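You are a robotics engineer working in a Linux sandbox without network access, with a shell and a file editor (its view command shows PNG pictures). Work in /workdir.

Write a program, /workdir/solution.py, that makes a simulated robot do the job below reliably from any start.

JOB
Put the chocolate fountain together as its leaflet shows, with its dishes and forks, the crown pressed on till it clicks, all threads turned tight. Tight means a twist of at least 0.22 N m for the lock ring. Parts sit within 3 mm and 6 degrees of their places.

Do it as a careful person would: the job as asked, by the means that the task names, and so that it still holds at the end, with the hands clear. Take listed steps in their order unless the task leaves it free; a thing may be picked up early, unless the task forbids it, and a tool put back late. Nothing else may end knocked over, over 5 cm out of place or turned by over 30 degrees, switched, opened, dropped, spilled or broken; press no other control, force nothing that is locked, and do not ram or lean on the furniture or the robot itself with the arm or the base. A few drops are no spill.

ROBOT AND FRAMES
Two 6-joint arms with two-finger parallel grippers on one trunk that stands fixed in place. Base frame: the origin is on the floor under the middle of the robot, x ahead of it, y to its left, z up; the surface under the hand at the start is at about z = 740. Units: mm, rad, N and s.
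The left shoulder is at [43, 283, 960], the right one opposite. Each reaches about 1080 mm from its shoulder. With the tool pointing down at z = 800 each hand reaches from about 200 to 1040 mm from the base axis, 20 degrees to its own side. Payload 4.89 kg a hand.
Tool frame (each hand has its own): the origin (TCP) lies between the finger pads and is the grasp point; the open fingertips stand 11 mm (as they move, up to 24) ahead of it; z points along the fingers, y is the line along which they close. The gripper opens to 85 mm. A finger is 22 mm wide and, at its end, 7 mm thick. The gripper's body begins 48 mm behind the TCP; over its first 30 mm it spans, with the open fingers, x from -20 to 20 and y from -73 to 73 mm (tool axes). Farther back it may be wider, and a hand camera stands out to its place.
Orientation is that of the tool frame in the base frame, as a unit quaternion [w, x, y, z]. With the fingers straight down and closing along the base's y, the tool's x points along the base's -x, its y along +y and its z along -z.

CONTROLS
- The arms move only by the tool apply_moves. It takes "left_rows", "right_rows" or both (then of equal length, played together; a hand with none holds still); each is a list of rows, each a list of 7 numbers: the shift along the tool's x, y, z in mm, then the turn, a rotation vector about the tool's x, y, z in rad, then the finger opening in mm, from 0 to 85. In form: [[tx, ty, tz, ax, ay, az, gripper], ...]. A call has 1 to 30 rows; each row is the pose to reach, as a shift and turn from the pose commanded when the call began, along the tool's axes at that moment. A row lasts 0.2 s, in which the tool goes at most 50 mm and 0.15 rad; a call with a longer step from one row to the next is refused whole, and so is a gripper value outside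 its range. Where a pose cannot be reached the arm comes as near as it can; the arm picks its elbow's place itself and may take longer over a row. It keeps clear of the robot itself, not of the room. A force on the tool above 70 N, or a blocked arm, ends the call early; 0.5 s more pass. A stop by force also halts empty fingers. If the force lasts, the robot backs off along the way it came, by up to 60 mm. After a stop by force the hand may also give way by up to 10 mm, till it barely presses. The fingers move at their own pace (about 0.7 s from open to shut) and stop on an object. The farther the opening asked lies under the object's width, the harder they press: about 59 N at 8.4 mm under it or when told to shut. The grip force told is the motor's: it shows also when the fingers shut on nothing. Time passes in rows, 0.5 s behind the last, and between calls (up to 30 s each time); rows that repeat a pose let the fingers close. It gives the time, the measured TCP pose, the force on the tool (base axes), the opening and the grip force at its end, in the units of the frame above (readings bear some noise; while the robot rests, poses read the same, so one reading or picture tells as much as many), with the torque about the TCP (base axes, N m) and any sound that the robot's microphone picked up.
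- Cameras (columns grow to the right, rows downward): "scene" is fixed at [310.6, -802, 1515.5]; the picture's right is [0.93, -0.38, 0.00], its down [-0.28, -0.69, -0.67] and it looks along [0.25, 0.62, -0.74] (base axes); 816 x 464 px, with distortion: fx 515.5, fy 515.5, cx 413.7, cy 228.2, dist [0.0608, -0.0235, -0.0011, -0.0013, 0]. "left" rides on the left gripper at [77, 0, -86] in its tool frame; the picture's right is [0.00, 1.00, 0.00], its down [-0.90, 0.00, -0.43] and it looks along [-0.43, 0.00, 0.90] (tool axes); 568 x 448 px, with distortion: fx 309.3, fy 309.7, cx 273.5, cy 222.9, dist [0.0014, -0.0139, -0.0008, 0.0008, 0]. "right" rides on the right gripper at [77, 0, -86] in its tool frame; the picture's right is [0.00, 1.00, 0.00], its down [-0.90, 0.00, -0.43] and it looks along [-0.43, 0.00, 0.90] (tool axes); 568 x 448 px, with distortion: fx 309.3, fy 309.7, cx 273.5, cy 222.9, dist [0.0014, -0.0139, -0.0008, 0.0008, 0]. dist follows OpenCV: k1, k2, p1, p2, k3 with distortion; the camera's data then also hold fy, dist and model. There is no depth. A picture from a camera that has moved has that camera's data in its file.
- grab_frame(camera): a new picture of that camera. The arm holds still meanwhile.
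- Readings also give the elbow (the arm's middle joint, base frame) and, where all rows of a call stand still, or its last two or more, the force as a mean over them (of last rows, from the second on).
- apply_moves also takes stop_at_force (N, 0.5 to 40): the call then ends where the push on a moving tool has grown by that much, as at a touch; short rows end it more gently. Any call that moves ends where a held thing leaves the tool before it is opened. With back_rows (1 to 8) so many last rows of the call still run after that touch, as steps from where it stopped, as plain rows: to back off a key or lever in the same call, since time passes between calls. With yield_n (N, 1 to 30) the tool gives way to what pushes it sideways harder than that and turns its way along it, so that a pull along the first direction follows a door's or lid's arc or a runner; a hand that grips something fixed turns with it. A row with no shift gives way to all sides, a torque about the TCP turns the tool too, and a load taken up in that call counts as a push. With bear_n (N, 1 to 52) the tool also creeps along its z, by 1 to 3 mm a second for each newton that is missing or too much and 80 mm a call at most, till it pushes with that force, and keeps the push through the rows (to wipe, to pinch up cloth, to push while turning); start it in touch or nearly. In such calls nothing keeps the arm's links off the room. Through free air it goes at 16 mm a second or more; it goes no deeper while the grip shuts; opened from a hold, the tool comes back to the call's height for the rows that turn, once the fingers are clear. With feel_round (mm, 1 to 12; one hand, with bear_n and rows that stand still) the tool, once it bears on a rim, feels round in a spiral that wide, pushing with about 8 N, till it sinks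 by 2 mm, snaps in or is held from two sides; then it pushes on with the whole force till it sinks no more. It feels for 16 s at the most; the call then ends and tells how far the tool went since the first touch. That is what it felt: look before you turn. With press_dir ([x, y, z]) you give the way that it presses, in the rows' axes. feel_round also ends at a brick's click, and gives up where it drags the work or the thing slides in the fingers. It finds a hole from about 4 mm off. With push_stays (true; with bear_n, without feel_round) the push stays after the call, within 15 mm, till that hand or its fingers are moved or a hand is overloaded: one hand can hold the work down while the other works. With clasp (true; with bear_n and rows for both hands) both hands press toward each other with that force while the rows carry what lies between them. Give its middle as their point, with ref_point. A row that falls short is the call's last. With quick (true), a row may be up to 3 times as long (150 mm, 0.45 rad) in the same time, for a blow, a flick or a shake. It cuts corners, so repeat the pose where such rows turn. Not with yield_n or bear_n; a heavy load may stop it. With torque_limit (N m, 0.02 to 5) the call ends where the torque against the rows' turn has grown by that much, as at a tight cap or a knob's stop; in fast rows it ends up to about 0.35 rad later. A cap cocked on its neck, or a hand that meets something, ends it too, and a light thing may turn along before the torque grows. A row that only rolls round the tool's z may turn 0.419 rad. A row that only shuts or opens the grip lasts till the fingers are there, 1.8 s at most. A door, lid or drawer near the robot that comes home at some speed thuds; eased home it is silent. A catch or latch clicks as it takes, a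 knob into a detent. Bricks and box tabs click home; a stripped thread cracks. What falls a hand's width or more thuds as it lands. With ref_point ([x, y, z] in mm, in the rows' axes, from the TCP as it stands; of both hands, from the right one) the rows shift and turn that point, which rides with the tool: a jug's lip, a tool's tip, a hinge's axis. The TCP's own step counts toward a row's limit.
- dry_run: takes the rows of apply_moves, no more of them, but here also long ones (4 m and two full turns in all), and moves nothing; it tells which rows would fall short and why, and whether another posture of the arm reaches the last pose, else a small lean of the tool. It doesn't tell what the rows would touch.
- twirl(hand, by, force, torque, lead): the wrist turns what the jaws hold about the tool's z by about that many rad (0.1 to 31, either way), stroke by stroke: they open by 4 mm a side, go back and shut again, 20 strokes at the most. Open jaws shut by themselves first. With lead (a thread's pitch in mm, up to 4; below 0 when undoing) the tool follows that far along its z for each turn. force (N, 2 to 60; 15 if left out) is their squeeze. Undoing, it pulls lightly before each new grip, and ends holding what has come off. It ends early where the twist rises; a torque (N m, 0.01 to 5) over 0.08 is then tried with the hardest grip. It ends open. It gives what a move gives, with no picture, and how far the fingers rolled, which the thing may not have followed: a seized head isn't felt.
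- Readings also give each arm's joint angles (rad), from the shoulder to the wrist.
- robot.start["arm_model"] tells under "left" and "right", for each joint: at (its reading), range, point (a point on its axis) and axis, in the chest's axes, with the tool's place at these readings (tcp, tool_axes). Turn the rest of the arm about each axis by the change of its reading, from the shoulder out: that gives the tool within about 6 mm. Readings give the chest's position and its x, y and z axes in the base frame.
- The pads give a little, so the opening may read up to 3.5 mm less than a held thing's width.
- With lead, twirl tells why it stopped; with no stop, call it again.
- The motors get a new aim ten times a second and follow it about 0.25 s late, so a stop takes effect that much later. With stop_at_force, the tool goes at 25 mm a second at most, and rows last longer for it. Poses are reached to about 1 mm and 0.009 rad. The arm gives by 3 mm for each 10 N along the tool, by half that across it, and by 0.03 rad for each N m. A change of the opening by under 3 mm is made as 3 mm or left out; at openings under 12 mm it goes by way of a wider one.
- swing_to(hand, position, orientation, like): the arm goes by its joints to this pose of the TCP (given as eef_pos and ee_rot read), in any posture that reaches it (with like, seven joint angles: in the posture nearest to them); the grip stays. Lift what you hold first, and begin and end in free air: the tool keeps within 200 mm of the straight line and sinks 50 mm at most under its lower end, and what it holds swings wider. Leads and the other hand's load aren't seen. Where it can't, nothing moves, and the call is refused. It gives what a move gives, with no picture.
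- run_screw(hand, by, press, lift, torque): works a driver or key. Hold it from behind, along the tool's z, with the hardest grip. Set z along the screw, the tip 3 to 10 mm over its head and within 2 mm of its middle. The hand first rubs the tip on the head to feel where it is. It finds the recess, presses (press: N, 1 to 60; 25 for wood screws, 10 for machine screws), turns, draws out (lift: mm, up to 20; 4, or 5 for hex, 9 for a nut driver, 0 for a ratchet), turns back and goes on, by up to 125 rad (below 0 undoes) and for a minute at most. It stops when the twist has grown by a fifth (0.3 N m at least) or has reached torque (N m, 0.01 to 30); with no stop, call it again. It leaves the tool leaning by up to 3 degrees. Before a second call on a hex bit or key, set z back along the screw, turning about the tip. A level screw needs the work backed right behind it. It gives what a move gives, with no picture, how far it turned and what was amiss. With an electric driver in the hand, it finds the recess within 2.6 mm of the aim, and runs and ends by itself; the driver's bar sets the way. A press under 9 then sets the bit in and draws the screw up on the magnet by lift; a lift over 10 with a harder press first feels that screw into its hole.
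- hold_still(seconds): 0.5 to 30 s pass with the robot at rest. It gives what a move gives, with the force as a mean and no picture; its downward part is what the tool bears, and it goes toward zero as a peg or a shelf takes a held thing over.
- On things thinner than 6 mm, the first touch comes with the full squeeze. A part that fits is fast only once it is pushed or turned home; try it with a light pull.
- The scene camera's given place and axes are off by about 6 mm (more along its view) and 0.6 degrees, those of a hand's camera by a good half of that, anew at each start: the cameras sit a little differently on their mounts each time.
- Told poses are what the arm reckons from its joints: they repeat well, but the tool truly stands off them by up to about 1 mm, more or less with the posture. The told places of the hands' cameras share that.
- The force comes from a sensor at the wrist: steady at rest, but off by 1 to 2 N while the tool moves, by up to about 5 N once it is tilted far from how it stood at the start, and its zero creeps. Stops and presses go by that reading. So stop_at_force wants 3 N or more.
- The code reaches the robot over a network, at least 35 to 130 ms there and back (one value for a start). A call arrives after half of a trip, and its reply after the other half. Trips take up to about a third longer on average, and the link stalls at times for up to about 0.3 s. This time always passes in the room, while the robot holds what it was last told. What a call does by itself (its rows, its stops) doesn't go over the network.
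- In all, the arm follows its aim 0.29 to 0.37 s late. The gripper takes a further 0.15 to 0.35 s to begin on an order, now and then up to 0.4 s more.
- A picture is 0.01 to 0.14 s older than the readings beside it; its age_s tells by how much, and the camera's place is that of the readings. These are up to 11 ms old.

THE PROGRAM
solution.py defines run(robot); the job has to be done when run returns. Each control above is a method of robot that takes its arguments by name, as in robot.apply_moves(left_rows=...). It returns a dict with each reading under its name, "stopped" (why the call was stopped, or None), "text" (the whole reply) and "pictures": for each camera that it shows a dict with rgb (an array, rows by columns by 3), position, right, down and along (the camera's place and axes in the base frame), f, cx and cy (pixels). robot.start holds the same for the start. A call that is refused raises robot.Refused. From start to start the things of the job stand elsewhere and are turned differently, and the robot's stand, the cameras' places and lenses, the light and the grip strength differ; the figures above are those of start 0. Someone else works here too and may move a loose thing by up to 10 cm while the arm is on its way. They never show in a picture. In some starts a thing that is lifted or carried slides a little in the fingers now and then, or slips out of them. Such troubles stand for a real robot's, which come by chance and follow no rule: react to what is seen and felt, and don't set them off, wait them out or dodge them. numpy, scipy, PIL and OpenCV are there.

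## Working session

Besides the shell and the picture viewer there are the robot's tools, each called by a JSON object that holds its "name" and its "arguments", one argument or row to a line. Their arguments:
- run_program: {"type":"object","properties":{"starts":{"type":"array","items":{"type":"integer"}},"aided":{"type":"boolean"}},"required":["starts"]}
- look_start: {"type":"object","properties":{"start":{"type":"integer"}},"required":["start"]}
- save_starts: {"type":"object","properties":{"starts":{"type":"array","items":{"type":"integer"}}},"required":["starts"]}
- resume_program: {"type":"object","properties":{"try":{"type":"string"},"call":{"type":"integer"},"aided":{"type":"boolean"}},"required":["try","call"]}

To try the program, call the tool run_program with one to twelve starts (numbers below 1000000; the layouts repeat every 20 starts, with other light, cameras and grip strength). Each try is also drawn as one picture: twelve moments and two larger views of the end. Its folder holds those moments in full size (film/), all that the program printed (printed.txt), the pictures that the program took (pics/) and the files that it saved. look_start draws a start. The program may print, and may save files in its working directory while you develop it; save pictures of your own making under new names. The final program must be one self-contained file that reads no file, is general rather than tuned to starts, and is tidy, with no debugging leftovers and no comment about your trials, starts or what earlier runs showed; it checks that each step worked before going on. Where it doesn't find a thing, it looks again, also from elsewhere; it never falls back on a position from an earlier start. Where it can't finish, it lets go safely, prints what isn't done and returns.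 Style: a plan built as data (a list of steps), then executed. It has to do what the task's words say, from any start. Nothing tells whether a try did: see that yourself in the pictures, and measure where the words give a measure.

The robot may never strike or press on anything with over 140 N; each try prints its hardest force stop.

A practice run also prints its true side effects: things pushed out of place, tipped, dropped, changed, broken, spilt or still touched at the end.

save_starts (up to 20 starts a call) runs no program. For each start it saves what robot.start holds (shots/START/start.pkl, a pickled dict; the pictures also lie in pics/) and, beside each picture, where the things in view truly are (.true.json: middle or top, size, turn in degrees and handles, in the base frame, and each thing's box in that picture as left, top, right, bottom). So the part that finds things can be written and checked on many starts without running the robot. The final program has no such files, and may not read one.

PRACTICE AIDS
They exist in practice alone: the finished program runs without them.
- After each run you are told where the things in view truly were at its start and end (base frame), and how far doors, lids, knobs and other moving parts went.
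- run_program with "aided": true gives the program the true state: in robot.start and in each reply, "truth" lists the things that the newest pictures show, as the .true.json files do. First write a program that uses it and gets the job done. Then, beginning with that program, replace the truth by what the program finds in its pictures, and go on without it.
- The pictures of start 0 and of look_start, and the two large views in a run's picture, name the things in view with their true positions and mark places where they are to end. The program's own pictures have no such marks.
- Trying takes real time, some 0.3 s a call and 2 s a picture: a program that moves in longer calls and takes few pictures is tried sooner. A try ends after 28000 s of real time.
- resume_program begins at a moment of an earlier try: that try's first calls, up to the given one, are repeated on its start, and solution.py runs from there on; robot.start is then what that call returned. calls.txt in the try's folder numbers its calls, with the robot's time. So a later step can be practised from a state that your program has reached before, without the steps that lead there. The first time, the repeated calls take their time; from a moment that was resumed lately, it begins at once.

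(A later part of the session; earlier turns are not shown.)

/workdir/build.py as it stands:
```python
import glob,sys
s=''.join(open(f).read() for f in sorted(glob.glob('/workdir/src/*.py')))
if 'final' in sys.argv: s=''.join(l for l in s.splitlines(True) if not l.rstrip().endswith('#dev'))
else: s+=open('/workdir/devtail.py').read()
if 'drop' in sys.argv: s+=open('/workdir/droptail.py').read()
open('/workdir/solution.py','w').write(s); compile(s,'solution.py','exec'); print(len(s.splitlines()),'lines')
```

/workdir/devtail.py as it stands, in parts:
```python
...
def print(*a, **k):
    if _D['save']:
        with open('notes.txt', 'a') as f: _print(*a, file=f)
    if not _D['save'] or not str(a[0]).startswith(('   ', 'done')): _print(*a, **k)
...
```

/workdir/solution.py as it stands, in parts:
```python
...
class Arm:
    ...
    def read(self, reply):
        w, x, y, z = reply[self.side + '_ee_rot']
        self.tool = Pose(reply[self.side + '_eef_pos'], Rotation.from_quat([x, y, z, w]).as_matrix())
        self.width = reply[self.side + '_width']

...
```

```bash
cd /workdir; sed -n 410,825p solution.py; python3 - <<'E'
import ast,re
s=open('/workdir/solution.py').read(); t=ast.parse(s)
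names=set()
for n in ast.walk(t):
    if isinstance(n,(ast.FunctionDef,ast.ClassDef)): names.add(n.name)
for n in t.body:
    if isinstance(n,ast.Assign):
        for x in ast.walk(n.targets[0]):
            if isinstance(x,ast.Name): names.add(x.id)
print('UNUSED',[n for n in names if len(re.findall(r'\b'+n+r'\b',s))<2])
print(re.findall(r'.*(?:note\(|said\(|shot\(|watch\(|open\(|truth).*',s))
E
```

```text
    """How far the fingertips stand ahead of the TCP."""
    return np.interp(opening, [0, 13, 30, 45, 56, 70, 85], [24, 24.3, 23.7, 21.6, 19.8, 16.4, 11])


def gripper_boxes(opening):
    """The fingers' links and the palm in the tool frame, each as a centre pose and half sizes."""
    y, z = opening / 2, fingertip(opening)
    knuckle = np.interp(opening, [0, 85], [56, 66])
    links = [((y + 3.75, z - 38), (y + 3.75, z), 11, 3.75),
             ((y + 10, z - 38), (y + 9, z - 14), 9, 4.5),
             ((y + 28, z - 54), (y + 9, z - 31), 13.5, 7),
             ((12.7, -77), (y + 11, z - 40), 19.5, 6.5),
             ((knuckle, -92), (y + 25, z - 45), 13.5, 6.5),
             ((15, -100), (15, -49), 18, 15)]
    boxes = []
    for (start, end, width, thickness), side in itertools.product(links, (-1, 1)):
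        start, end = np.array([[0, side * start[0], start[1]], [0, side * end[0], end[1]]])
        along = unit(end - start)
        boxes.append((Pose((start + end) / 2, np.c_[[1, 0, 0], np.cross(along, [1, 0, 0]), along]),
                      np.array([width, thickness, length(end - start) / 2])))
    return boxes


# ---------------------------------------------------------------- seeing

def ramp(values, low, high):
    return np.clip((values - low) / (high - low), 0, 1)


def blur(image, sigma):
    return cv2.GaussianBlur(image, (0, 0), sigma)


def told_pose(picture):
    axes = np.array([picture['right'], picture['down'], picture['along']], float).T
    return Pose(picture['position'], turn(turn_vector(axes)))


class Mount:
    """How a camera is told to sit on its tool, and how it truly sits in that told frame."""

    def __init__(self, told):
        self.told, self.pose = told, Pose()


class View:
    """One picture of a hand camera, made ready for matching."""

    def __init__(self, picture, opening, mount):
        self.told, self.mount = told_pose(picture), mount
        self.tool = self.told @ mount.told.inverse()
        self.focus = np.array([picture['f'], picture.get('fy', picture['f'])], float)
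        self.centre = np.array([picture['cx'], picture['cy']], float)
        self.size = np.array(picture['rgb'].shape[1::-1])
        matrix = np.r_[np.c_[np.diag(self.focus), self.centre], [UP]]
        maps = cv2.initUndistortRectifyMap(matrix, np.array(picture.get('dist', [0.0] * 5), float), None,
                                           matrix, tuple(map(int, self.size)), cv2.CV_32FC1)
        rgb = cv2.remap(np.asarray(picture['rgb'], np.float32), *maps, cv2.INTER_CUBIC,
                        borderMode=cv2.BORDER_REPLICATE).clip(0, 255)
        image = blur(rgb, 0.7)
        self.image = (image * 64).astype(np.int16)
        self.free_depth = self._hand_depth(opening)
        self.noise, self.fields = self._edge_fields(image)
        self.tints = self._tints(image)

    @property
    def camera(self):
        return self.told @ self.mount.pose

    def _hand_depth(self, opening):
        """For each pixel, how far the camera sees before its own hand is in the way."""
        u, v = np.meshgrid(np.arange(1.5, self.size[0], 4), np.arange(1.5, self.size[1], 4))
        camera = self.tool.inverse() @ self.camera
        rays = np.dstack([(np.dstack([u, v]) - self.centre) / self.focus, np.ones_like(u)]) @ camera.R.T
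        depth = np.full(u.shape, np.inf)
        for box, half in gripper_boxes(opening):
            ends = np.sort([(side * (half + 1) - box.inner(camera.p)) / (rays @ box.R + 1e-9)
                            for side in (-1, 1)], 0)
            enter, leave = ends[0].max(-1), ends[1].min(-1)
            depth = np.where((enter < leave) & (enter > 0), np.minimum(depth, enter), depth)
        depth = cv2.erode(np.minimum(depth, 1e4).astype(np.int16), np.ones((3, 3)))
        depth = cv2.resize(depth, tuple(map(int, self.size)), interpolation=cv2.INTER_NEAREST)
        depth[:3] = depth[-3:] = depth[:, :3] = depth[:, -3:] = 0
        return depth

    def _edge_fields(self, image):
        """The grain, and at three blurs each pixel's edge strength (up to 127) along twice its normal's angle."""
        gain = 60 / (blur(image, 2.5) + 25)
        dx, dy = (cv2.Sobel(image, cv2.CV_32F, *order, scale=1 / 8) * gain for order in ((1, 0), (0, 1)))
        energy = (dx * dx + dy * dy).mean(2)
        noise = max(np.sqrt(np.percentile(energy[self.free_depth > 500], 30)), 0.25)
        scale = cv2.dilate(energy, np.ones((3, 3))) + 0.1 * blur(energy, 3) + (2 * noise + 0.9) ** 2
        doubled = np.dstack([(dx * dx - dy * dy).mean(2), 2 * (dx * dy).mean(2)]) / scale[..., None]
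        fields = [np.round(127 * blur(doubled, sigma)).astype(np.int8) for sigma in (0.5, 1.2, 3.0)]
        return noise, [field.reshape(-1, 2).T.copy() for field in fields]

    def _tints(self, image):
        """For each tint, how far (up to 255) each pixel has it."""
        red, green, blue = np.moveaxis(np.log(image + 8), -1, 0)
        grey = (np.abs(red - green) < 0.2) & (np.abs(green - blue) < 0.25) & (self.free_depth > 500)
        grey &= green > np.percentile(green, 20)
        warm, yellow, light = (a - (np.median(a[grey]) if grey.any() else 0)
                               for a in (red - green, green - blue, green))
        colour, ridge = np.hypot(warm, yellow), cv2.morphologyEx(light, cv2.MORPH_TOPHAT, np.ones((13, 13)))
        return {name: (tint * 255).astype(np.uint8) for name, tint in {
            'red': ramp(warm, 0.3, 0.55) * ramp(yellow - 0.45 * warm, 0.12, -0.02),
            'orange': ramp(warm, 0.25, 0.45) * ramp(yellow, 0.15, 0.3),
            'dark': ramp(light, -0.25, -0.55) * ramp(warm, 0.45, 0.25),
            'white': ramp(cv2.dilate(light, np.ones((5, 5))), 0.0, 0.25) * ramp(colour, 0.3, 0.2),
            'gleam': cv2.dilate(ramp(ridge, 0.08, 0.2), np.ones((3, 3))),
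            'grey': ramp(colour, 0.4, 0.25),
            'busy': np.hypot(*self.fields[1]).reshape(light.shape) > 38,
        }.items()}

    def _rays(self, points):
        """For points of the base frame: their pixels' columns and rows, and their depths."""
        camera = self.camera
        x, y, z = camera.R.T @ points.reshape(-1, 3).T - (camera.p @ camera.R)[:, None]
        z = np.maximum(z, 1.0)
        return [row.reshape(points.shape[:-1]) for row in
                (x / z * self.focus[0] + self.centre[0], y / z * self.focus[1] + self.centre[1], z)]

    def project(self, points):
        return np.stack(self._rays(points)[:2], -1)

    def locate(self, points):
        """Flat pixel indices of points, and which of them the camera can see."""
        u, v, depth = self._rays(points)
        width, height = self.size
        index = (v + 0.5).clip(0, height - 1).astype(int) * width + (u + 0.5).clip(0, width - 1).astype(int)
        return index, (depth > 20) & (depth < self.free_depth.take(index))

    def tangents(self, points, directions):
        return unit(self.project(points + directions * 0.1) - self.project(points))

    def agreement(self, points, tangents, level):
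        """How well the picture shows an edge along each tangent (-1 to 1), and where it can tell."""
        index, seen = self.locate(points)
        u, v = np.moveaxis(tangents, -1, 0)
        first, second = (field.take(index) for field in self.fields[level])
        return (first * ((v * v - u * u) / 127) - second * (2 * u * v / 127)) * seen, seen

    def edges_of(self, thing, covers=()):
        """Points and directions of a thing's edges that are in sight, and their share of all."""
        eye = self.camera.p
        if not self.locate(thing.pose.outer(thing.shape.hull[::9]))[1].any():
            return np.zeros((0, 3)), np.zeros((0, 3)), 0.0
        edges = thing.shape.edges_from(thing.pose.inner(eye))
        points, directions = thing.pose.outer(edges[:, :3]), edges[:, 3:] @ thing.pose.R.T
        seen = self.locate(points)[1]
        sight = thing.middle + np.outer(np.linspace(0, 1, 30), eye - thing.middle)
        covers = [cover for cover in covers if cover is not thing
                  and length(sight - cover.middle).min() < cover.shape.reach + thing.shape.reach]
        if covers:
            seen[seen] = unhidden(points[seen], eye, lambda p: distance_to(covers, p))
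        return points[seen], directions[seen], seen.mean()

    def without(self, things):
        """This view, less the edges that the things account for."""
        mask = np.ones(self.size[::-1], np.int8)
        for thing in things:
            points, directions, _ = self.edges_of(thing, things)
            strokes = self.project(points[:, None] + directions[:, None] * [[-2], [2]])
            cv2.polylines(mask, list(strokes.round().astype(np.int32)), False, 0, 4)
        view = copy.copy(self)
        view.fields = [field * mask.ravel() for field in self.fields]
        return view

    def nearest_edges(self, pixels, tangents, reach):
        """Offsets across each tangent to the likeliest edge within reach, and whether there is one."""
        normals = tangents[:, ::-1] * [-1, 1]
        steps = np.arange(-reach - 1, reach + 1.01, 0.25)
        across = pixels[:, None] + normals[:, None] * steps[:, None]
        profile = np.mean([cv2.remap(self.image, (across + tangents[:, None] * side).astype(np.float32), None,
                                     cv2.INTER_LINEAR, borderMode=cv2.BORDER_REPLICATE)
                           for side in (-1.5, 0, 1.5)], 0)
        profile *= 60 / (profile.mean(1, keepdims=True) + 25 * 64)
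        slope, steps = length(profile[:, 4:] - profile[:, :-4]) / np.sqrt(3), steps[2:-2]
        inner, enough = slope[:, 1:-1], 1.5 * self.noise + 0.6
        merit = np.minimum(inner, 5 * enough) * (inner >= slope[:, 2:]) * (inner >= slope[:, :-2])
        best = (merit * np.exp(-0.5 * (steps[1:-1] / reach) ** 2)).argmax(1) + 1
        peak = slope[np.arange(len(best)), best]
        weights = np.maximum(slope - 0.6 * peak[:, None], 0) * (np.abs(steps - steps[best, None]) < 1.3)
        return normals, weights @ steps / (weights.sum(1) + 1e-9), merit.max(1) > enough


def match(thing, views, covers=()):
    """How well the pictures show the thing (about 0.5 and more if they do), and how much of it."""
    total = coverage = 0.0
    for view in views:
        points, directions, share = view.edges_of(thing, covers)
        if len(points):
            total += share * view.agreement(points, view.tangents(points, directions), 0)[0].mean()
            coverage += share
    return total / max(coverage, 1e-6), coverage


def likeliest(motions, thing, view, covers=(), doubt=0.0):
    """The motions, sorted by how well the picture would show the thing's edges after each.

    Each millimetre that a motion shifts an edge counts against it by doubt.
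    """
    points, directions, _ = view.edges_of(thing, covers)
    if not len(points):
        return [Pose()]
    points, directions = (rows[::len(rows) // 150 + 1] for rows in (points, directions))
    places, turns = np.array([m.p for m in motions]), np.array([m.R.T for m in motions])
    moved = places[:, None] + points @ turns
    support = view.agreement(moved, view.tangents(moved, directions @ turns), 1)[0].mean(1)
    return [motions[i] for i in np.argsort(doubt * length(moved - points).max(1) - support)]


def fit(things, views, spread, axes=np.eye(3), covers=(), reaches=(4, 3, 2, 1.5, 1.5), calibrate=False):
    """Moves things, as one body, till their edges lie on those in the pictures.

    spread tells how far they may be off: three shifts along the given axes and three turns about
    them. With calibrate, the cameras' mounts are fitted too.
    """
    mounts = list({id(view.mount): view.mount for view in views}.values()) if calibrate else []
    spread = np.r_[spread, np.tile([2.5, 2.5, 2.5, 0.004, 0.004, 0.004], len(mounts))] + 1e-6
    moved = np.zeros(len(spread))
    for reach in reaches:
        pivot, rows, offsets = things[0].middle, [np.zeros((0, len(spread)))], [np.zeros(0)]
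        for view, thing in itertools.product(views, things):
            points, directions, _ = view.edges_of(thing, [*covers, *things])
            if len(points) < 5:
                continue
            camera, pixels = view.camera, view.project(points)
            normals, offset, found = view.nearest_edges(pixels, view.tangents(points, directions), reach)
            local, scaled = camera.inner(points), normals * view.focus
            slopes = np.c_[scaled, -(scaled * local[:, :2]).sum(1) / local[:, 2]] / local[:, 2:]
            world, row = slopes @ camera.R.T, np.zeros((len(points), len(spread)))
            row[:, :6] = np.c_[world @ axes, np.cross(points - pivot, world) @ axes]
            if calibrate:
                first = 6 + 6 * mounts.index(view.mount)
                row[:, first:first + 6] = -np.c_[slopes, np.cross(local, slopes)]
            rows.append(row[found])
            offsets.append(offset[found])
        rows, offsets, step = np.vstack(rows), np.concatenate(offsets), np.zeros(len(spread))
        for _ in range(4):
            weights = 0.5 / (1 + ((offsets - rows @ step) / (reach / 3)) ** 2)
            step = np.linalg.solve(rows.T @ (rows * weights[:, None]) + np.diag(spread ** -2),
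                                   rows.T @ (offsets * weights) - moved / spread ** 2)
        moved += step
        motion = Pose(pivot + axes @ step[:3], turn(axes @ step[3:6])) @ Pose(-pivot)
        for thing in things:
            thing.pose = motion @ thing.pose
        for mount, change in zip(mounts, step[6:].reshape(-1, 6)):
            mount.pose = mount.pose @ Pose(change[:3], turn(change[3:]))


def tint_share(views, spots, pose, shifts=np.zeros((1, 3)), slack=0):
    """How far the pictures show the spots' tints, for the pose moved by each of the shifts."""
    total, count = np.full(len(shifts), 1e-3), np.full(len(shifts), 1e-3)
    for view, (name, spot) in itertools.product(views, spots):
        tint = cv2.dilate(view.tints[name], np.ones((slack, slack))) if slack else view.tints[name]
        index, seen = view.locate(pose.outer(spot) + shifts)
        total += tint.ravel()[index] / 255 * seen
        count += seen
    return total / count * ((count > 0.5) | (not spots))


def merit(thing, views, covers=()):
    """How sure it is that the thing is there, by its edges, its tints and how much of it is seen."""
    quality, coverage = match(thing, views, covers)
    return quality * coverage / (coverage + 0.5) * tint_share(views, thing.shape.spots, thing.pose)[0]


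class Relief:
    """The height of the known things over a patch of the table, for finding parts that fell on them."""

    def __init__(self, things, low, high):
        self.low = low - 150
        grid = lattice(*(np.arange(a, b, 2) for a, b in zip(self.low, high + 150)), [TABLE + 240])
        tops = grid.reshape(-1, 3)
        drops = free_run(tops, np.tile(-UP, (len(tops), 1)), tops[:, 2] - TABLE, lambda p: distance_to(things, p))
        heights = np.maximum(tops[:, 2] - drops, TABLE).reshape(grid.shape[:2]).astype(np.float32)
        self.narrowed, self.widened = cv2.erode(heights, np.ones((3, 3))), cv2.dilate(heights, np.ones((5, 5)))

    def perches(self, part, rest, places):
        """Of the places, raised onto the things, those where a part in this pose would be propped up.

        A small lean needs no known prop: the part may have pushed a fork under itself as it fell.
        """
        hull = rest.outer(part.hull[np.linspace(0, len(part.hull) - 1, 150).astype(int)])
        cells = sum(np.round(xy / 2).astype(int) @ [self.narrowed.shape[1], 1]
                    for xy in (places[:, None, :2] - self.low, hull[:, :2]))
        heights, ground = (self.narrowed.take(cells) - hull[:, 2]).max(1), self.widened.take(cells)
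        near = heights[:, None] + hull[:, 2] - ground < 4
        ahead = (hull - rest.outer(part.middle))[:, :2] @ unit(rest.axis[:2])
        propped = (near & (ahead > -3)).any(1) & (near & (ahead < 3)).any(1) & (ground > TABLE).any(1)
        return np.c_[places[:, :2], heights][propped | (abs(rest.lean - part.tilts[0]) < 0.5)]


def scan(shape, rests, views, low, high, taken, step, level, count, relief):
    """Tries a shape in its resting poses all over a patch of the table, or of its relief; gives the likeliest."""
    grid = lattice(*(np.arange(a, b, step) for a, b in zip(low, high)), [TABLE]).reshape(-1, 3)
    trials, sieved = [], {}
    for rest in rests:
        mark = rest.outer(shape.mark[1])
        key = tuple(mark.round())
        if relief or key not in sieved:
            places = relief.perches(shape, rest, grid) if relief else grid
            places = places[distance_to(taken, places + mark) > 0]
            sieved[key] = places[tint_share(views, [shape.mark], rest, places, slack=27) > 0.6]
        tinted = tint_share(views, shape.spots, rest, sieved[key])
        places, tinted = sieved[key][tinted > 0.5], tinted[tinted > 0.5]
        cells = np.floor(places[:, :2] / 70) @ [1000, 1]
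        for cell in np.unique(cells):
            here = places[cells == cell]
            pose, shifts = rest + here.mean(0), here - here.mean(0)
            total, coverage = np.zeros(len(here)), np.full(len(here), 0.5)
            for view in views:
                if view.locate(pose.outer(shape.hull[::len(shape.hull) // 20]))[1].mean() > 0.1:
                    edges = shape.sketch_from(pose.inner(view.camera.p))
                    points = pose.outer(edges[:, :3])
                    tangents = view.tangents(points, edges[:, 3:] @ pose.R.T)
                    values, seen = view.agreement(points + shifts[:, None], tangents, level)
                    total += values.mean(1)
                    coverage += seen.mean(1)
            scores = total / coverage * tinted[cells == cell]
            trials += [(scores[i], pose + shifts[i]) for i in np.argsort(-scores)[:3]]
    things, apart = [], max(4 * step, shape.radius / 2)
    for _, pose in sorted(trials, key=lambda trial: -trial[0]):
        thing = Thing(shape, pose)
        if len(things) < count and all(length(thing.middle - other.middle) > apart for other in things):
            things.append(thing)
    return things


def settle(thing, views, covers, reaches):
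    """Fits a thing that rests on the table."""
    fit([thing], views, [10, 10, 0, 0, 0, 0.1 if 0.1 < thing.pose.lean < 3 else 1], covers=covers, reaches=reaches)


def search(shape, rests, views, low, high, known=(), step=4.0, count=6):
    """Things of this shape on a patch of the table, each with its merit, the surest first."""
    coarse = shape in (BASE, LEAFLET)
    found = []
    for thing in scan(shape, rests, views, low, high, known, step, 2 if coarse else 1, count, None):
        settle(thing, views, known, (8, 5, 3, 2) if coarse else (3, 3, 2, 1.5))
        if not any(overlap(thing, other) for other in known):
            found.append((merit(thing, views, known), thing))
    return sorted(found, key=lambda entry: -entry[0])


def search_perched(part, views, low, high, known):
    """Like search, for a part that lies on the known things or leans against them."""
    rests, bare = part.rests(np.arange(0, 2.3, 6 / part.reach)), [view.without(known) for view in views]
    found = []
    for thing in scan(part, rests, bare, low, high, known, 5, 1, 24, Relief(known, low, high)):
        fit([thing], views, [5, 5, 5, 0.15, 0.15, 0.15], covers=known, reaches=(6, 4, 4, 3, 3, 2, 1.5, 1.5))
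        hull = thing.pose.outer(part.hull)
        if distance_to(known, hull).min() > -5 and hull[:, 2].min() > TABLE - 3:
            found.append((0.9 * merit(thing, bare, known), thing))
    return found


def overlap(thing, other):
    """Whether two things would take the same room on the table."""
    if thing.shape is LEAFLET or other.shape in (BASE, LEAFLET):
        return (other.distance(thing.pose.outer(thing.shape.hull[::7])) < -3).mean() > 0.03
    first, second = (t.pose.outer(np.outer(np.linspace(0.1, 0.9, 9), UP) * t.shape.height)[:, :2]
                     for t in (thing, other))
    return length(first[:, None] - second).min() < 0.6 * (thing.shape.radius + other.shape.radius)


class Cloud:
    """An obstacle made of balls of one radius."""

    def __init__(self, centres, radius):
        self.tree, self.radius = cKDTree(np.vstack([centres, [[0, 0, -1e4]]])), radius

    def distance(self, points):
        reach = self.tree.query(points, distance_upper_bound=FAR + self.radius)[0]
        return np.minimum(reach - self.radius, FAR)


def colour_votes(views, points):
    """In how many of the pictures each point looks coloured, and in how many grey."""
    coloured, grey = np.zeros((2, *points.shape[:-1]))
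    for view in views:
        index, seen = view.locate(points)
        tinted = cv2.erode(view.tints['grey'], np.ones((5, 5))).ravel()[index] < 128
        coloured += seen & tinted
        grey += seen & ~tinted
    return coloured, grey


def around(point, reach):
    """The corners of a square patch of the table."""
    return point[:2] + np.array([[-reach], [reach + 0.1]])


def lattice(*axes):
    return np.stack(np.meshgrid(*axes, indexing='ij'), -1).astype(float)


def find_front(views):
    """The x from which on the grey table top is seen, and not the floor."""
    points = lattice(range(250, 450, 5), range(-400, 400, 20), [TABLE])
    coloured, grey = (votes.sum((1, 2)) for votes in colour_votes(views, points))
    return points[grey <= coloured, 0, 0, 0].max(initial=250) + 15


def find_clutter(views, known, low, high):
    """Other things on the table: the room that looks coloured from every side and is no part."""
    cells = lattice(np.arange(low[0], high[0], 9), np.arange(low[1], high[1], 9), TABLE + np.arange(6, 160, 10))
    coloured, grey = colour_votes(views, cells)
    solid = (coloured >= 2) & (grey <= 0.2 * coloured)
    solid[solid] = distance_to(known, cells[solid]) > 14
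    return Cloud(cells[np.logical_and.accumulate(solid, -1)], 6)

# ---------------------------------------------------------------- the arms

class Setback(Exception):
UNUSED ['__sub__', 'run', '__add__', '__matmul__']
[]
```

```bash
cd /workdir; python3 - <<'E'
import glob
fs=sorted(glob.glob('src/*.py'))
for f in fs[:-1]:
    s=open(f).read().rstrip('\n')+'\n\n\n'; open(f,'w').write(s)
E
python3 build.py final; grep -n -B3 '^# ------' solution.py | head -50; cp solution.py tmp/solution_final_031.py; df -h /workdir | tail -1
```

```text
1824 lines
18-FAR = 40.0  # distances are only told apart up to this
19-
20-
21:# ---------------------------------------------------------------- geometry
--
301-    return np.min([np.full(points.shape[:-1], FAR)] + [thing.distance(points) for thing in things], 0)
302-
303-
304:# ---------------------------------------------------------------- the things of the job
--
404-PARTS = [DISH, BASIN, RING, AUGER, TOWER, LARGE_TIER, MEDIUM_TIER, SMALL_TIER, CROWN, FORK]
405-
406-
407:# ---------------------------------------------------------------- the gripper
--
430-    return boxes
431-
432-
433:# ---------------------------------------------------------------- seeing
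--
821-    return Cloud(cells[np.logical_and.accumulate(solid, -1)], 6)
822-
823-
824:# ---------------------------------------------------------------- the arms
--
982-        return centres, np.r_[hand[:, 3], np.full(links.shape[1], 47.0)], pads, spare, roll
983-
984-
985:# ---------------------------------------------------------------- choosing poses and ways
--
1174-    return Pose(place - R @ load.pose.p, R)
1175-
1176-
1177:# ---------------------------------------------------------------- the job
--
1768-            self.park(arm, Pose([340, 330 * arm.sign, 1180], attitude(-0.7 * arm.sign, 0.25)))
1769-
1770-
1771:# ---------------------------------------------------------------- the plan
/dev/vda        252G  5.7G   76G   8% /
```

{"name": "run_program", "arguments": {
  "starts": [360,361,362,363,364,365,366,367,368,369]
}}

```text
start 360: the program ran to its end; ended at 601 s after 255 calls; force stops 0; side effects: none; picture: runs/031_start360/film.png
truly, at the start (base frame, mm): fountain base middle [692.0, -38.0, 794.0], turned -91.0 degrees; dip dish middle [480.0, -485.0, 757.0], turned 146.0 degrees; dip dish middle [726.0, -498.0, 757.0], turned -70.0 degrees; steel basin middle [527.0, 193.0, 756.0], turned 168.0 degrees; plastic auger middle [839.0, -20.0, 797.0], turned -87.0 degrees; steel tower middle [925.0, 140.0, 806.0], turned -6.0 degrees; large tier middle [771.0, 222.0, 757.0], turned -125.0 degrees; medium tier middle [817.0, -230.0, 756.0], turned -99.0 degrees; small tier middle [794.0, -342.0, 755.0], turned -80.0 degrees; dipping fork middle [543.0, -260.0, 746.0], turned 162.0 degrees; dipping fork middle [618.0, -311.0, 746.0], turned -165.0 degrees; dipping fork middle [679.0, -242.0, 746.0], turned 180.0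 degrees; dipping fork middle [721.0, -263.0, 746.0], turned -176.0 degrees; lock ring middle [414.0, -137.0, 747.0], turned -124.0 degrees; fountain crown middle [841.0, -463.0, 752.0], turned 30.0 degrees; short red candle middle [646.0, 366.0, 771.0], turned -90.0 degrees
truly, at the end (base frame, mm): fountain base middle [692.0, -38.0, 794.0], turned -91.0 degrees; dip dish middle [626.0, 46.0, 773.0], turned 130.0 degrees; dip dish middle [622.0, -119.0, 773.0], turned -25.0 degrees; steel basin middle [691.0, -37.0, 818.0], turned 169.0 degrees; plastic auger middle [692.0, -38.0, 891.0], turned -87.0 degrees; steel tower middle [692.0, -37.0, 885.0], turned -20.0 degrees; large tier middle [692.0, -37.0, 858.0], turned -125.0 degrees; medium tier middle [692.0, -38.0, 889.0], turned -99.0 degrees; small tier middle [692.0, -38.0, 918.0], turned -63.0 degrees; dipping fork middle [732.0, 56.0, 834.0], turned -35.0 degrees; dipping fork middle [774.0, 54.0, 834.0], turned -31.0 degrees; dipping fork middle [727.0, -133.0, 834.0], turned 29.0 degrees; dipping fork middle [769.0, -134.0, 834.0], turned 18.0 degrees; lock ring middle [692.0, -38.0, 812.0], turned -117.0 degrees; fountain crown middle [692.0, -37.0, 953.0], turned 30.0 degrees
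done: find the base and the parts
done: dish 1 into its well
done: dish 2 into its well
done: basin over the boss
done: lock ring onto the boss
done: lock ring turned tight
done: auger onto the drive pin
done: tower over the auger
done: large tier onto the tower
done: medium tier onto the tower
done: small tier onto the tower
done: crown onto the tower
done: crown pressed till it clicks
done: fork 1 into its holder
done: fork 2 into its holder
done: fork 3 into its holder
done: fork 4 into its holder
done: all looked over
done: hands clear

start 361: the program ran to its end; ended at 671 s after 273 calls; force stops 0; side effects: none; picture: runs/031_start361/film.png
truly, at the start (base frame, mm): fountain base middle [614.0, -16.0, 794.0], turned 170.0 degrees; dip dish middle [525.0, -447.0, 757.0], turned 37.0 degrees; dip dish middle [707.0, -503.0, 757.0], turned -37.0 degrees; steel basin middle [734.0, 208.0, 756.0], turned -84.0 degrees; plastic auger middle [902.0, 19.0, 797.0], turned -97.0 degrees; steel tower middle [809.0, -2.0, 806.0], turned 76.0 degrees; large tier middle [929.0, 214.0, 757.0], turned 120.0 degrees; medium tier middle [850.0, -212.0, 756.0], turned -99.0 degrees; small tier middle [1007.0, -446.0, 755.0], turned -85.0 degrees; dipping fork middle [588.0, -242.0, 746.0], turned 151.0 degrees; dipping fork middle [687.0, -262.0, 746.0], turned -174.0 degrees; dipping fork middle [725.0, -234.0, 746.0], turned -174.0 degrees; dipping fork middle [764.0, -259.0, 746.0], turned -173.0 degrees; lock ring middle [798.0, -469.0, 747.0], turned -113.0 degrees; fountain crown middle [683.0, -379.0, 752.0], turned 76.0 degrees; short red candle middle [696.0, 366.0, 771.0], turned -90.0 degrees
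truly, at the end (base frame, mm): fountain base middle [614.0, -16.0, 794.0], turned 170.0 degrees; dip dish middle [543.0, 66.0, 773.0], turned 7.0 degrees; dip dish middle [708.0, 37.0, 773.0], turned -6.0 degrees; steel basin middle [613.0, -16.0, 818.0], turned -105.0 degrees; plastic auger middle [613.0, -16.0, 891.0], turned -97.0 degrees; steel tower middle [614.0, -16.0, 885.0], turned 76.0 degrees; large tier middle [614.0, -15.0, 858.0], turned 120.0 degrees; medium tier middle [614.0, -15.0, 889.0], turned -69.0 degrees; small tier middle [614.0, -15.0, 918.0], turned -85.0 degrees; dipping fork middle [692.0, -111.0, 834.0], turned 30.0 degrees; dipping fork middle [507.0, -78.0, 834.0], turned -11.0 degrees; dipping fork middle [514.0, -36.0, 834.0], turned -56.0 degrees; dipping fork middle [700.0, -69.0, 834.0], turned -115.0 degrees; lock ring middle [614.0, -16.0, 812.0], turned -92.0 degrees; fountain crown middle [614.0, -16.0, 953.0], turned 76.0 degrees
done: find the base and the parts
done: dish 1 into its well
done: dish 2 into its well
  the basin is not where it was
done: basin over the boss
done: lock ring onto the boss
done: lock ring turned tight
done: auger onto the drive pin
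done: tower over the auger
done: large tier onto the tower
done: medium tier onto the tower
done: small tier onto the tower
done: crown onto the tower
done: crown pressed till it clicks
done: fork 1 into its holder
done: fork 2 into its holder
done: fork 3 into its holder
done: fork 4 into its holder
done: all looked over
done: hands clear

start 362: the program ran to its end; ended at 660 s after 266 calls; force stops 0; side effects: none; picture: runs/031_start362/film.png
truly, at the start (base frame, mm): fountain base middle [662.0, -92.0, 794.0], turned -179.0 degrees; dip dish middle [418.0, -312.0, 757.0], turned 161.0 degrees; dip dish middle [617.0, -576.0, 757.0], turned 40.0 degrees; steel basin middle [654.0, 155.0, 756.0], turned -81.0 degrees; plastic auger middle [809.0, 143.0, 797.0], turned -118.0 degrees; steel tower middle [784.0, 64.0, 806.0], turned -78.0 degrees; large tier middle [954.0, 102.0, 757.0], turned -87.0 degrees; medium tier middle [802.0, -291.0, 756.0], turned -78.0 degrees; small tier middle [886.0, -513.0, 755.0], turned 174.0 degrees; dipping fork middle [494.0, -280.0, 746.0], turned 170.0 degrees; dipping fork middle [571.0, -343.0, 746.0], turned -178.0 degrees; dipping fork middle [629.0, -284.0, 746.0], turned -171.0 degrees; dipping fork middle [683.0, -306.0, 746.0], turned 179.0 degrees; lock ring middle [710.0, -444.0, 747.0], turned 117.0 degrees; fountain crown middle [736.0, -570.0, 752.0], turned 22.0 degrees; candle cup middle [578.0, 283.0, 753.0], turned 0.0 degrees
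truly, at the end (base frame, mm): fountain base middle [662.0, -92.0, 794.0], turned -179.0 degrees; dip dish middle [743.0, -23.0, 773.0], turned -168.0 degrees; dip dish middle [577.0, -25.0, 773.0], turned 40.0 degrees; steel basin middle [661.0, -92.0, 818.0], turned -58.0 degrees; plastic auger middle [662.0, -92.0, 891.0], turned -118.0 degrees; steel tower middle [662.0, -92.0, 885.0], turned -78.0 degrees; large tier middle [662.0, -92.0, 858.0], turned -88.0 degrees; medium tier middle [661.0, -92.0, 889.0], turned -78.0 degrees; small tier middle [662.0, -92.0, 918.0], turned 175.0 degrees; dipping fork middle [757.0, -128.0, 834.0], turned -101.0 degrees; dipping fork middle [757.0, -171.0, 834.0], turned 30.0 degrees; dipping fork middle [568.0, -131.0, 834.0], turned -22.0 degrees; dipping fork middle [569.0, -172.0, 834.0], turned -18.0 degrees; lock ring middle [662.0, -92.0, 812.0], turned 124.0 degrees; fountain crown middle [662.0, -92.0, 953.0], turned 24.0 degrees
done: find the base and the parts
done: dish 1 into its well
done: dish 2 into its well
done: basin over the boss
  the lock ring is not where it was
done: lock ring onto the boss
done: lock ring turned tight
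done: auger onto the drive pin
done: tower over the auger
done: large tier onto the tower
done: medium tier onto the tower
done: small tier onto the tower
done: crown onto the tower
done: crown pressed till it clicks
done: fork 1 into its holder
done: fork 2 into its holder
done: fork 3 into its holder
done: fork 4 into its holder
done: all looked over
done: hands clear

start 363: the program ran to its end; ended at 646 s after 262 calls; force stops 0; side effects: none; picture: runs/031_start363/film.png
truly, at the start (base frame, mm): fountain base middle [662.0, -27.0, 794.0], turned 2.0 degrees; dip dish middle [583.0, -481.0, 757.0], turned 47.0 degrees; dip dish middle [758.0, -403.0, 757.0], turned -176.0 degrees; steel basin middle [586.0, 196.0, 756.0], turned -66.0 degrees; plastic auger middle [891.0, 101.0, 797.0], turned -85.0 degrees; steel tower middle [857.0, -36.0, 806.0], turned -149.0 degrees; large tier middle [884.0, 229.0, 757.0], turned 171.0 degrees; medium tier middle [869.0, -181.0, 756.0], turned -90.0 degrees; small tier middle [855.0, -342.0, 755.0], turned -173.0 degrees; dipping fork middle [619.0, -285.0, 746.0], turned -180.0 degrees; dipping fork middle [684.0, -278.0, 746.0], turned -173.0 degrees; dipping fork middle [728.0, -252.0, 746.0], turned -178.0 degrees; dipping fork middle [777.0, -251.0, 746.0], turned 173.0 degrees; lock ring middle [501.0, -232.0, 747.0], turned 170.0 degrees; fountain crown middle [896.0, -452.0, 752.0], turned -154.0 degrees; candle cup middle [628.0, 333.0, 753.0], turned 0.0 degrees
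truly, at the end (base frame, mm): fountain base middle [662.0, -27.0, 794.0], turned 2.0 degrees; dip dish middle [746.0, -92.0, 773.0], turned 5.0 degrees; dip dish middle [581.0, -97.0, 773.0], turned -132.0 degrees; steel basin middle [661.0, -26.0, 818.0], turned -60.0 degrees; plastic auger middle [661.0, -26.0, 891.0], turned -85.0 degrees; steel tower middle [661.0, -26.0, 885.0], turned -140.0 degrees; large tier middle [661.0, -26.0, 858.0], turned 170.0 degrees; medium tier middle [662.0, -26.0, 889.0], turned -90.0 degrees; small tier middle [662.0, -27.0, 918.0], turned -172.0 degrees; dipping fork middle [565.0, 51.0, 834.0], turned -1.0 degrees; dipping fork middle [566.0, 8.0, 834.0], turned 36.0 degrees; dipping fork middle [754.0, 13.0, 834.0], turned 120.0 degrees; dipping fork middle [753.0, 56.0, 834.0], turned -54.0 degrees; lock ring middle [662.0, -27.0, 812.0], turned 132.0 degrees; fountain crown middle [661.0, -26.0, 953.0], turned -154.0 degrees
done: find the base and the parts
done: dish 1 into its well
done: dish 2 into its well
done: basin over the boss
done: lock ring onto the boss
done: lock ring turned tight
done: auger onto the drive pin
done: tower over the auger
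done: large tier onto the tower
done: medium tier onto the tower
done: small tier onto the tower
done: crown onto the tower
done: crown pressed till it clicks
done: fork 1 into its holder
done: fork 2 into its holder
done: fork 3 into its holder
done: fork 4 into its holder
done: all looked over
done: hands clear

start 364: the program ran to its end; ended at 638 s after 269 calls; force stops 0; side effects: none; picture: runs/031_start364/film.png
truly, at the start (base frame, mm): fountain base middle [594.0, 63.0, 794.0], turned -177.0 degrees; dip dish middle [473.0, -414.0, 757.0], turned 176.0 degrees; dip dish middle [759.0, -300.0, 757.0], turned -96.0 degrees; steel basin middle [534.0, 308.0, 756.0], turned -5.0 degrees; plastic auger middle [802.0, 170.0, 797.0], turned -85.0 degrees; steel tower middle [880.0, 262.0, 806.0], turned -176.0 degrees; large tier middle [767.0, 319.0, 757.0], turned -107.0 degrees; medium tier middle [759.0, -188.0, 756.0], turned -76.0 degrees; small tier middle [608.0, -320.0, 755.0], turned -165.0 degrees; dipping fork middle [523.0, -127.0, 746.0], turned 173.0 degrees; dipping fork middle [574.0, -177.0, 746.0], turned 172.0 degrees; dipping fork middle [629.0, -177.0, 746.0], turned 175.0 degrees; dipping fork middle [673.0, -184.0, 746.0], turned -178.0 degrees; lock ring middle [805.0, -376.0, 747.0], turned -1.0 degrees; fountain crown middle [951.0, -291.0, 752.0], turned -168.0 degrees; short red candle middle [596.0, 466.0, 771.0], turned -90.0 degrees
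truly, at the end (base frame, mm): fountain base middle [594.0, 63.0, 794.0], turned -177.0 degrees; dip dish middle [507.0, 126.0, 773.0], turned 161.0 degrees; dip dish middle [673.0, 135.0, 773.0], turned -66.0 degrees; steel basin middle [593.0, 63.0, 818.0], turned 0.0 degrees; plastic auger middle [593.0, 63.0, 891.0], turned -85.0 degrees; steel tower middle [594.0, 63.0, 885.0], turned -175.0 degrees; large tier middle [594.0, 63.0, 858.0], turned -136.0 degrees; medium tier middle [594.0, 63.0, 889.0], turned -76.0 degrees; small tier middle [593.0, 63.0, 918.0], turned -165.0 degrees; dipping fork middle [690.0, 30.0, 834.0], turned -114.0 degrees; dipping fork middle [691.0, -12.0, 834.0], turned 36.0 degrees; dipping fork middle [502.0, 21.0, 834.0], turned -22.0 degrees; dipping fork middle [503.0, -22.0, 834.0], turned 0.0 degrees; lock ring middle [594.0, 63.0, 812.0], turned -14.0 degrees; fountain crown middle [594.0, 63.0, 953.0], turned -169.0 degrees
done: find the base and the parts
done: dish 1 into its well
done: dish 2 into its well
  the basin is not where it was
done: basin over the boss
done: lock ring onto the boss
done: lock ring turned tight
done: auger onto the drive pin
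done: tower over the auger
done: large tier onto the tower
done: medium tier onto the tower
done: small tier onto the tower
done: crown onto the tower
done: crown pressed till it clicks
done: fork 1 into its holder
done: fork 2 into its holder
done: fork 3 into its holder
done: fork 4 into its holder
done: all looked over
done: hands clear

start 365: the program ran to its end; ended at 648 s after 264 calls; force stops 0; side effects: none; picture: runs/031_start365/film.png
truly, at the start (base frame, mm): fountain base middle [538.0, 107.0, 794.0], turned -3.0 degrees; dip dish middle [378.0, -95.0, 757.0], turned -126.0 degrees; dip dish middle [740.0, -406.0, 757.0], turned 141.0 degrees; steel basin middle [732.0, 342.0, 756.0], turned -172.0 degrees; plastic auger middle [816.0, 166.0, 797.0], turned -69.0 degrees; steel tower middle [728.0, 92.0, 806.0], turned 65.0 degrees; large tier middle [959.0, 310.0, 757.0], turned -114.0 degrees; medium tier middle [812.0, -24.0, 756.0], turned -104.0 degrees; small tier middle [817.0, -152.0, 755.0], turned -129.0 degrees; dipping fork middle [485.0, -151.0, 746.0], turned 143.0 degrees; dipping fork middle [612.0, -185.0, 746.0], turned -162.0 degrees; dipping fork middle [681.0, -129.0, 746.0], turned -173.0 degrees; dipping fork middle [733.0, -173.0, 746.0], turned -176.0 degrees; lock ring middle [1008.0, -327.0, 747.0], turned -178.0 degrees; fountain crown middle [527.0, -364.0, 752.0], turned -138.0 degrees; short red candle middle [646.0, 466.0, 771.0], turned -90.0 degrees
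truly, at the end (base frame, mm): fountain base middle [538.0, 107.0, 794.0], turned -2.0 degrees; dip dish middle [452.0, 42.0, 773.0], turned -126.0 degrees; dip dish middle [618.0, 35.0, 773.0], turned 127.0 degrees; steel basin middle [537.0, 106.0, 818.0], turned -167.0 degrees; steel tower middle [538.0, 107.0, 885.0], turned 65.0 degrees; large tier middle [538.0, 106.0, 858.0], turned -114.0 degrees; medium tier middle [538.0, 107.0, 889.0], turned -89.0 degrees; small tier middle [538.0, 107.0, 918.0], turned -129.0 degrees; dipping fork middle [633.0, 141.0, 834.0], turned 112.0 degrees; dipping fork middle [447.0, 190.0, 834.0], turned 46.0 degrees; dipping fork middle [635.0, 182.0, 834.0], turned 110.0 degrees; dipping fork middle [445.0, 148.0, 834.0], turned 47.0 degrees; lock ring middle [538.0, 107.0, 812.0], turned 169.0 degrees; fountain crown middle [538.0, 107.0, 953.0], turned -138.0 degrees
done: find the base and the parts
done: dish 1 into its well
done: dish 2 into its well
done: basin over the boss
done: lock ring onto the boss
done: lock ring turned tight
done: auger onto the drive pin
done: tower over the auger
done: large tier onto the tower
done: medium tier onto the tower
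done: small tier onto the tower
done: crown onto the tower
done: crown pressed till it clicks
done: fork 1 into its holder
done: fork 2 into its holder
done: fork 3 into its holder
done: fork 4 into its holder
done: all looked over
done: hands clear

start 366: the program ran to its end; ended at 662 s after 264 calls; force stops 0; side effects: none; picture: runs/031_start366/film.png
truly, at the start (base frame, mm): fountain base middle [645.0, -91.0, 794.0], turned -91.0 degrees; dip dish middle [381.0, -376.0, 757.0], turned 56.0 degrees; dip dish middle [376.0, -199.0, 757.0], turned 176.0 degrees; steel basin middle [419.0, 62.0, 756.0], turned 63.0 degrees; plastic auger middle [813.0, 93.0, 797.0], turned -103.0 degrees; steel tower middle [742.0, 98.0, 806.0], turned 88.0 degrees; large tier middle [861.0, 209.0, 757.0], turned -101.0 degrees; medium tier middle [759.0, -378.0, 756.0], turned 27.0 degrees; small tier middle [877.0, -534.0, 755.0], turned -82.0 degrees; dipping fork middle [464.0, -225.0, 746.0], turned -158.0 degrees; dipping fork middle [530.0, -345.0, 746.0], turned 172.0 degrees; dipping fork middle [603.0, -339.0, 746.0], turned -150.0 degrees; dipping fork middle [669.0, -300.0, 746.0], turned -175.0 degrees; lock ring middle [529.0, -569.0, 747.0], turned 94.0 degrees; fountain crown middle [662.0, -502.0, 752.0], turned 67.0 degrees; short red candle middle [596.0, 316.0, 771.0], turned -90.0 degrees
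truly, at the end (base frame, mm): fountain base middle [645.0, -91.0, 794.0], turned -91.0 degrees; dip dish middle [576.0, -173.0, 773.0], turned 101.0 degrees; dip dish middle [579.0, -7.0, 773.0], turned 116.0 degrees; steel basin middle [645.0, -92.0, 818.0], turned 30.0 degrees; plastic auger middle [645.0, -92.0, 891.0], turned -103.0 degrees; steel tower middle [645.0, -91.0, 885.0], turned 88.0 degrees; large tier middle [644.0, -91.0, 858.0], turned -132.0 degrees; medium tier middle [645.0, -91.0, 889.0], turned 27.0 degrees; small tier middle [645.0, -91.0, 918.0], turned -83.0 degrees; dipping fork middle [727.0, 1.0, 834.0], turned -24.0 degrees; dipping fork middle [685.0, 2.0, 834.0], turned -24.0 degrees; dipping fork middle [681.0, -186.0, 834.0], turned 29.0 degrees; dipping fork middle [723.0, -187.0, 834.0], turned 18.0 degrees; lock ring middle [645.0, -91.0, 812.0], turned 131.0 degrees; fountain crown middle [645.0, -91.0, 953.0], turned 64.0 degrees
done: find the base and the parts
done: dish 1 into its well
done: dish 2 into its well
done: basin over the boss
done: lock ring onto the boss
done: lock ring turned tight
done: auger onto the drive pin
done: tower over the auger
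done: large tier onto the tower
done: medium tier onto the tower
done: small tier onto the tower
done: crown onto the tower
done: crown pressed till it clicks
done: fork 1 into its holder
done: fork 2 into its holder
done: fork 3 into its holder
done: fork 4 into its holder
done: all looked over
done: hands clear

start 367: the program ran to its end; ended at 693 s after 279 calls; force stops 0; side effects: none; picture: runs/031_start367/film.png
truly, at the start (base frame, mm): fountain base middle [723.0, -35.0, 794.0], turned -93.0 degrees; dip dish middle [692.0, -452.0, 757.0], turned -11.0 degrees; dip dish middle [543.0, -184.0, 757.0], turned 56.0 degrees; steel basin middle [638.0, 198.0, 756.0], turned 14.0 degrees; plastic auger middle [897.0, 105.0, 797.0], turned -64.0 degrees; steel tower middle [1078.0, 97.0, 806.0], turned -23.0 degrees; large tier middle [841.0, 217.0, 757.0], turned -71.0 degrees; medium tier middle [910.0, -456.0, 756.0], turned -69.0 degrees; small tier middle [874.0, -327.0, 755.0], turned -166.0 degrees; dipping fork middle [628.0, -255.0, 746.0], turned 180.0 degrees; dipping fork middle [673.0, -292.0, 746.0], turned -173.0 degrees; dipping fork middle [735.0, -281.0, 746.0], turned -176.0 degrees; dipping fork middle [791.0, -249.0, 746.0], turned 179.0 degrees; lock ring middle [795.0, -515.0, 747.0], turned 103.0 degrees; fountain crown middle [565.0, -439.0, 752.0], turned -58.0 degrees; candle cup middle [628.0, 333.0, 753.0], turned 0.0 degrees
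truly, at the end (base frame, mm): fountain base middle [723.0, -35.0, 794.0], turned -93.0 degrees; dip dish middle [660.0, 51.0, 773.0], turned -41.0 degrees; dip dish middle [652.0, -114.0, 773.0], turned 70.0 degrees; steel basin middle [723.0, -35.0, 818.0], turned 0.0 degrees; plastic auger middle [723.0, -35.0, 891.0], turned -64.0 degrees; steel tower middle [723.0, -35.0, 885.0], turned -24.0 degrees; large tier middle [723.0, -34.0, 858.0], turned -72.0 degrees; medium tier middle [723.0, -35.0, 889.0], turned -54.0 degrees; small tier middle [722.0, -35.0, 918.0], turned -166.0 degrees; dipping fork middle [798.0, -133.0, 834.0], turned 29.0 degrees; dipping fork middle [807.0, 55.0, 834.0], turned -25.0 degrees; dipping fork middle [766.0, 58.0, 834.0], turned -28.0 degrees; dipping fork middle [756.0, -131.0, 834.0], turned 28.0 degrees; lock ring middle [723.0, -35.0, 812.0], turned 125.0 degrees; fountain crown middle [723.0, -35.0, 953.0], turned -59.0 degrees
done: find the base and the parts
done: dish 1 into its well
done: dish 2 into its well
done: basin over the boss
done: lock ring onto the boss
done: lock ring turned tight
done: auger onto the drive pin
done: tower over the auger
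done: large tier onto the tower
done: medium tier onto the tower
done: small tier onto the tower
done: crown onto the tower
done: crown pressed till it clicks
done: fork 1 into its holder
done: fork 2 into its holder
done: fork 3 into its holder
done: fork 4 into its holder
done: all looked over
done: hands clear

start 368: the program ran to its end; ended at 718 s after 295 calls; force stops 0; side effects: none; picture: runs/031_start368/film.png
truly, at the start (base frame, mm): fountain base middle [733.0, -80.0, 794.0], turned -90.0 degrees; dip dish middle [686.0, -442.0, 757.0], turned 59.0 degrees; dip dish middle [630.0, -564.0, 757.0], turned -98.0 degrees; steel basin middle [661.0, 156.0, 756.0], turned -73.0 degrees; plastic auger middle [823.0, 75.0, 797.0], turned -54.0 degrees; steel tower middle [890.0, -72.0, 806.0], turned 176.0 degrees; large tier middle [957.0, 169.0, 757.0], turned 10.0 degrees; medium tier middle [874.0, -279.0, 756.0], turned -86.0 degrees; small tier middle [807.0, -438.0, 755.0], turned -99.0 degrees; dipping fork middle [595.0, -309.0, 746.0], turned -172.0 degrees; dipping fork middle [650.0, -286.0, 746.0], turned -178.0 degrees; dipping fork middle [697.0, -282.0, 746.0], turned -170.0 degrees; dipping fork middle [765.0, -298.0, 746.0], turned 156.0 degrees; lock ring middle [527.0, -285.0, 747.0], turned -9.0 degrees; fountain crown middle [903.0, -539.0, 752.0], turned 157.0 degrees; candle cup middle [628.0, 283.0, 753.0], turned 0.0 degrees
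truly, at the end (base frame, mm): fountain base middle [733.0, -80.0, 794.0], turned -90.0 degrees; dip dish middle [665.0, -162.0, 773.0], turned 104.0 degrees; dip dish middle [665.0, 3.0, 773.0], turned -98.0 degrees; steel basin middle [733.0, -79.0, 818.0], turned -105.0 degrees; plastic auger middle [733.0, -79.0, 891.0], turned -54.0 degrees; steel tower middle [733.0, -80.0, 885.0], turned 176.0 degrees; large tier middle [732.0, -79.0, 858.0], turned 9.0 degrees; medium tier middle [733.0, -79.0, 889.0], turned -86.0 degrees; small tier middle [733.0, -79.0, 918.0], turned -99.0 degrees; dipping fork middle [813.0, 14.0, 834.0], turned -23.0 degrees; dipping fork middle [771.0, 14.0, 834.0], turned -29.0 degrees; dipping fork middle [813.0, -174.0, 834.0], turned 23.0 degrees; dipping fork middle [770.0, -174.0, 834.0], turned 34.0 degrees; lock ring middle [733.0, -80.0, 812.0], turned -22.0 degrees; fountain crown middle [733.0, -80.0, 953.0], turned 157.0 degrees
done: find the base and the parts
done: dish 1 into its well
done: dish 2 into its well
done: basin over the boss
done: lock ring onto the boss
done: lock ring turned tight
done: auger onto the drive pin
done: tower over the auger
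done: large tier onto the tower
done: medium tier onto the tower
done: small tier onto the tower
done: crown onto the tower
done: crown pressed till it clicks
done: fork 1 into its holder
done: fork 2 into its holder
done: fork 3 into its holder
  the fork does not go onto its seat
done: fork 4 into its holder
done: all looked over
done: hands clear

start 369: the program ran to its end; ended at 623 s after 259 calls; force stops 0; side effects: none; picture: runs/031_start369/film.png
truly, at the start (base frame, mm): fountain base middle [546.0, -140.0, 794.0], turned -86.0 degrees; dip dish middle [510.0, -556.0, 757.0], turned 120.0 degrees; dip dish middle [767.0, -589.0, 757.0], turned -46.0 degrees; steel basin middle [413.0, 99.0, 756.0], turned 170.0 degrees; plastic auger middle [731.0, -128.0, 797.0], turned -117.0 degrees; steel tower middle [669.0, 72.0, 806.0], turned 19.0 degrees; large tier middle [784.0, 131.0, 757.0], turned -106.0 degrees; medium tier middle [707.0, -339.0, 756.0], turned -92.0 degrees; small tier middle [724.0, -448.0, 755.0], turned -80.0 degrees; dipping fork middle [388.0, -353.0, 746.0], turned 158.0 degrees; dipping fork middle [494.0, -372.0, 746.0], turned -161.0 degrees; dipping fork middle [578.0, -354.0, 746.0], turned 172.0 degrees; dipping fork middle [634.0, -359.0, 746.0], turned -178.0 degrees; lock ring middle [615.0, -488.0, 747.0], turned 34.0 degrees; fountain crown middle [638.0, -609.0, 752.0], turned 58.0 degrees; short red candle middle [546.0, 266.0, 771.0], turned -90.0 degrees
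truly, at the end (base frame, mm): fountain base middle [546.0, -140.0, 794.0], turned -86.0 degrees; dip dish middle [472.0, -61.0, 773.0], turned 120.0 degrees; dip dish middle [484.0, -226.0, 773.0], turned 30.0 degrees; steel basin middle [547.0, -140.0, 818.0], turned -157.0 degrees; plastic auger middle [546.0, -140.0, 891.0], turned -117.0 degrees; steel tower middle [547.0, -139.0, 885.0], turned 18.0 degrees; large tier middle [546.0, -139.0, 858.0], turned -106.0 degrees; medium tier middle [546.0, -140.0, 889.0], turned -92.0 degrees; small tier middle [547.0, -139.0, 918.0], turned -51.0 degrees; dipping fork middle [590.0, -231.0, 834.0], turned 37.0 degrees; dipping fork middle [578.0, -43.0, 834.0], turned -28.0 degrees; dipping fork middle [632.0, -229.0, 834.0], turned 36.0 degrees; dipping fork middle [620.0, -40.0, 834.0], turned -29.0 degrees; fountain crown middle [547.0, -139.0, 953.0], turned 58.0 degrees
done: find the base and the parts
done: dish 1 into its well
done: dish 2 into its well
done: basin over the boss
done: lock ring onto the boss
done: lock ring turned tight
done: auger onto the drive pin
done: tower over the auger
done: large tier onto the tower
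done: medium tier onto the tower
done: small tier onto the tower
done: crown onto the tower
done: crown pressed till it clicks
done: fork 1 into its holder
done: fork 2 into its holder
done: fork 3 into its holder
done: fork 4 into its holder
done: all looked over
done: hands clear
```

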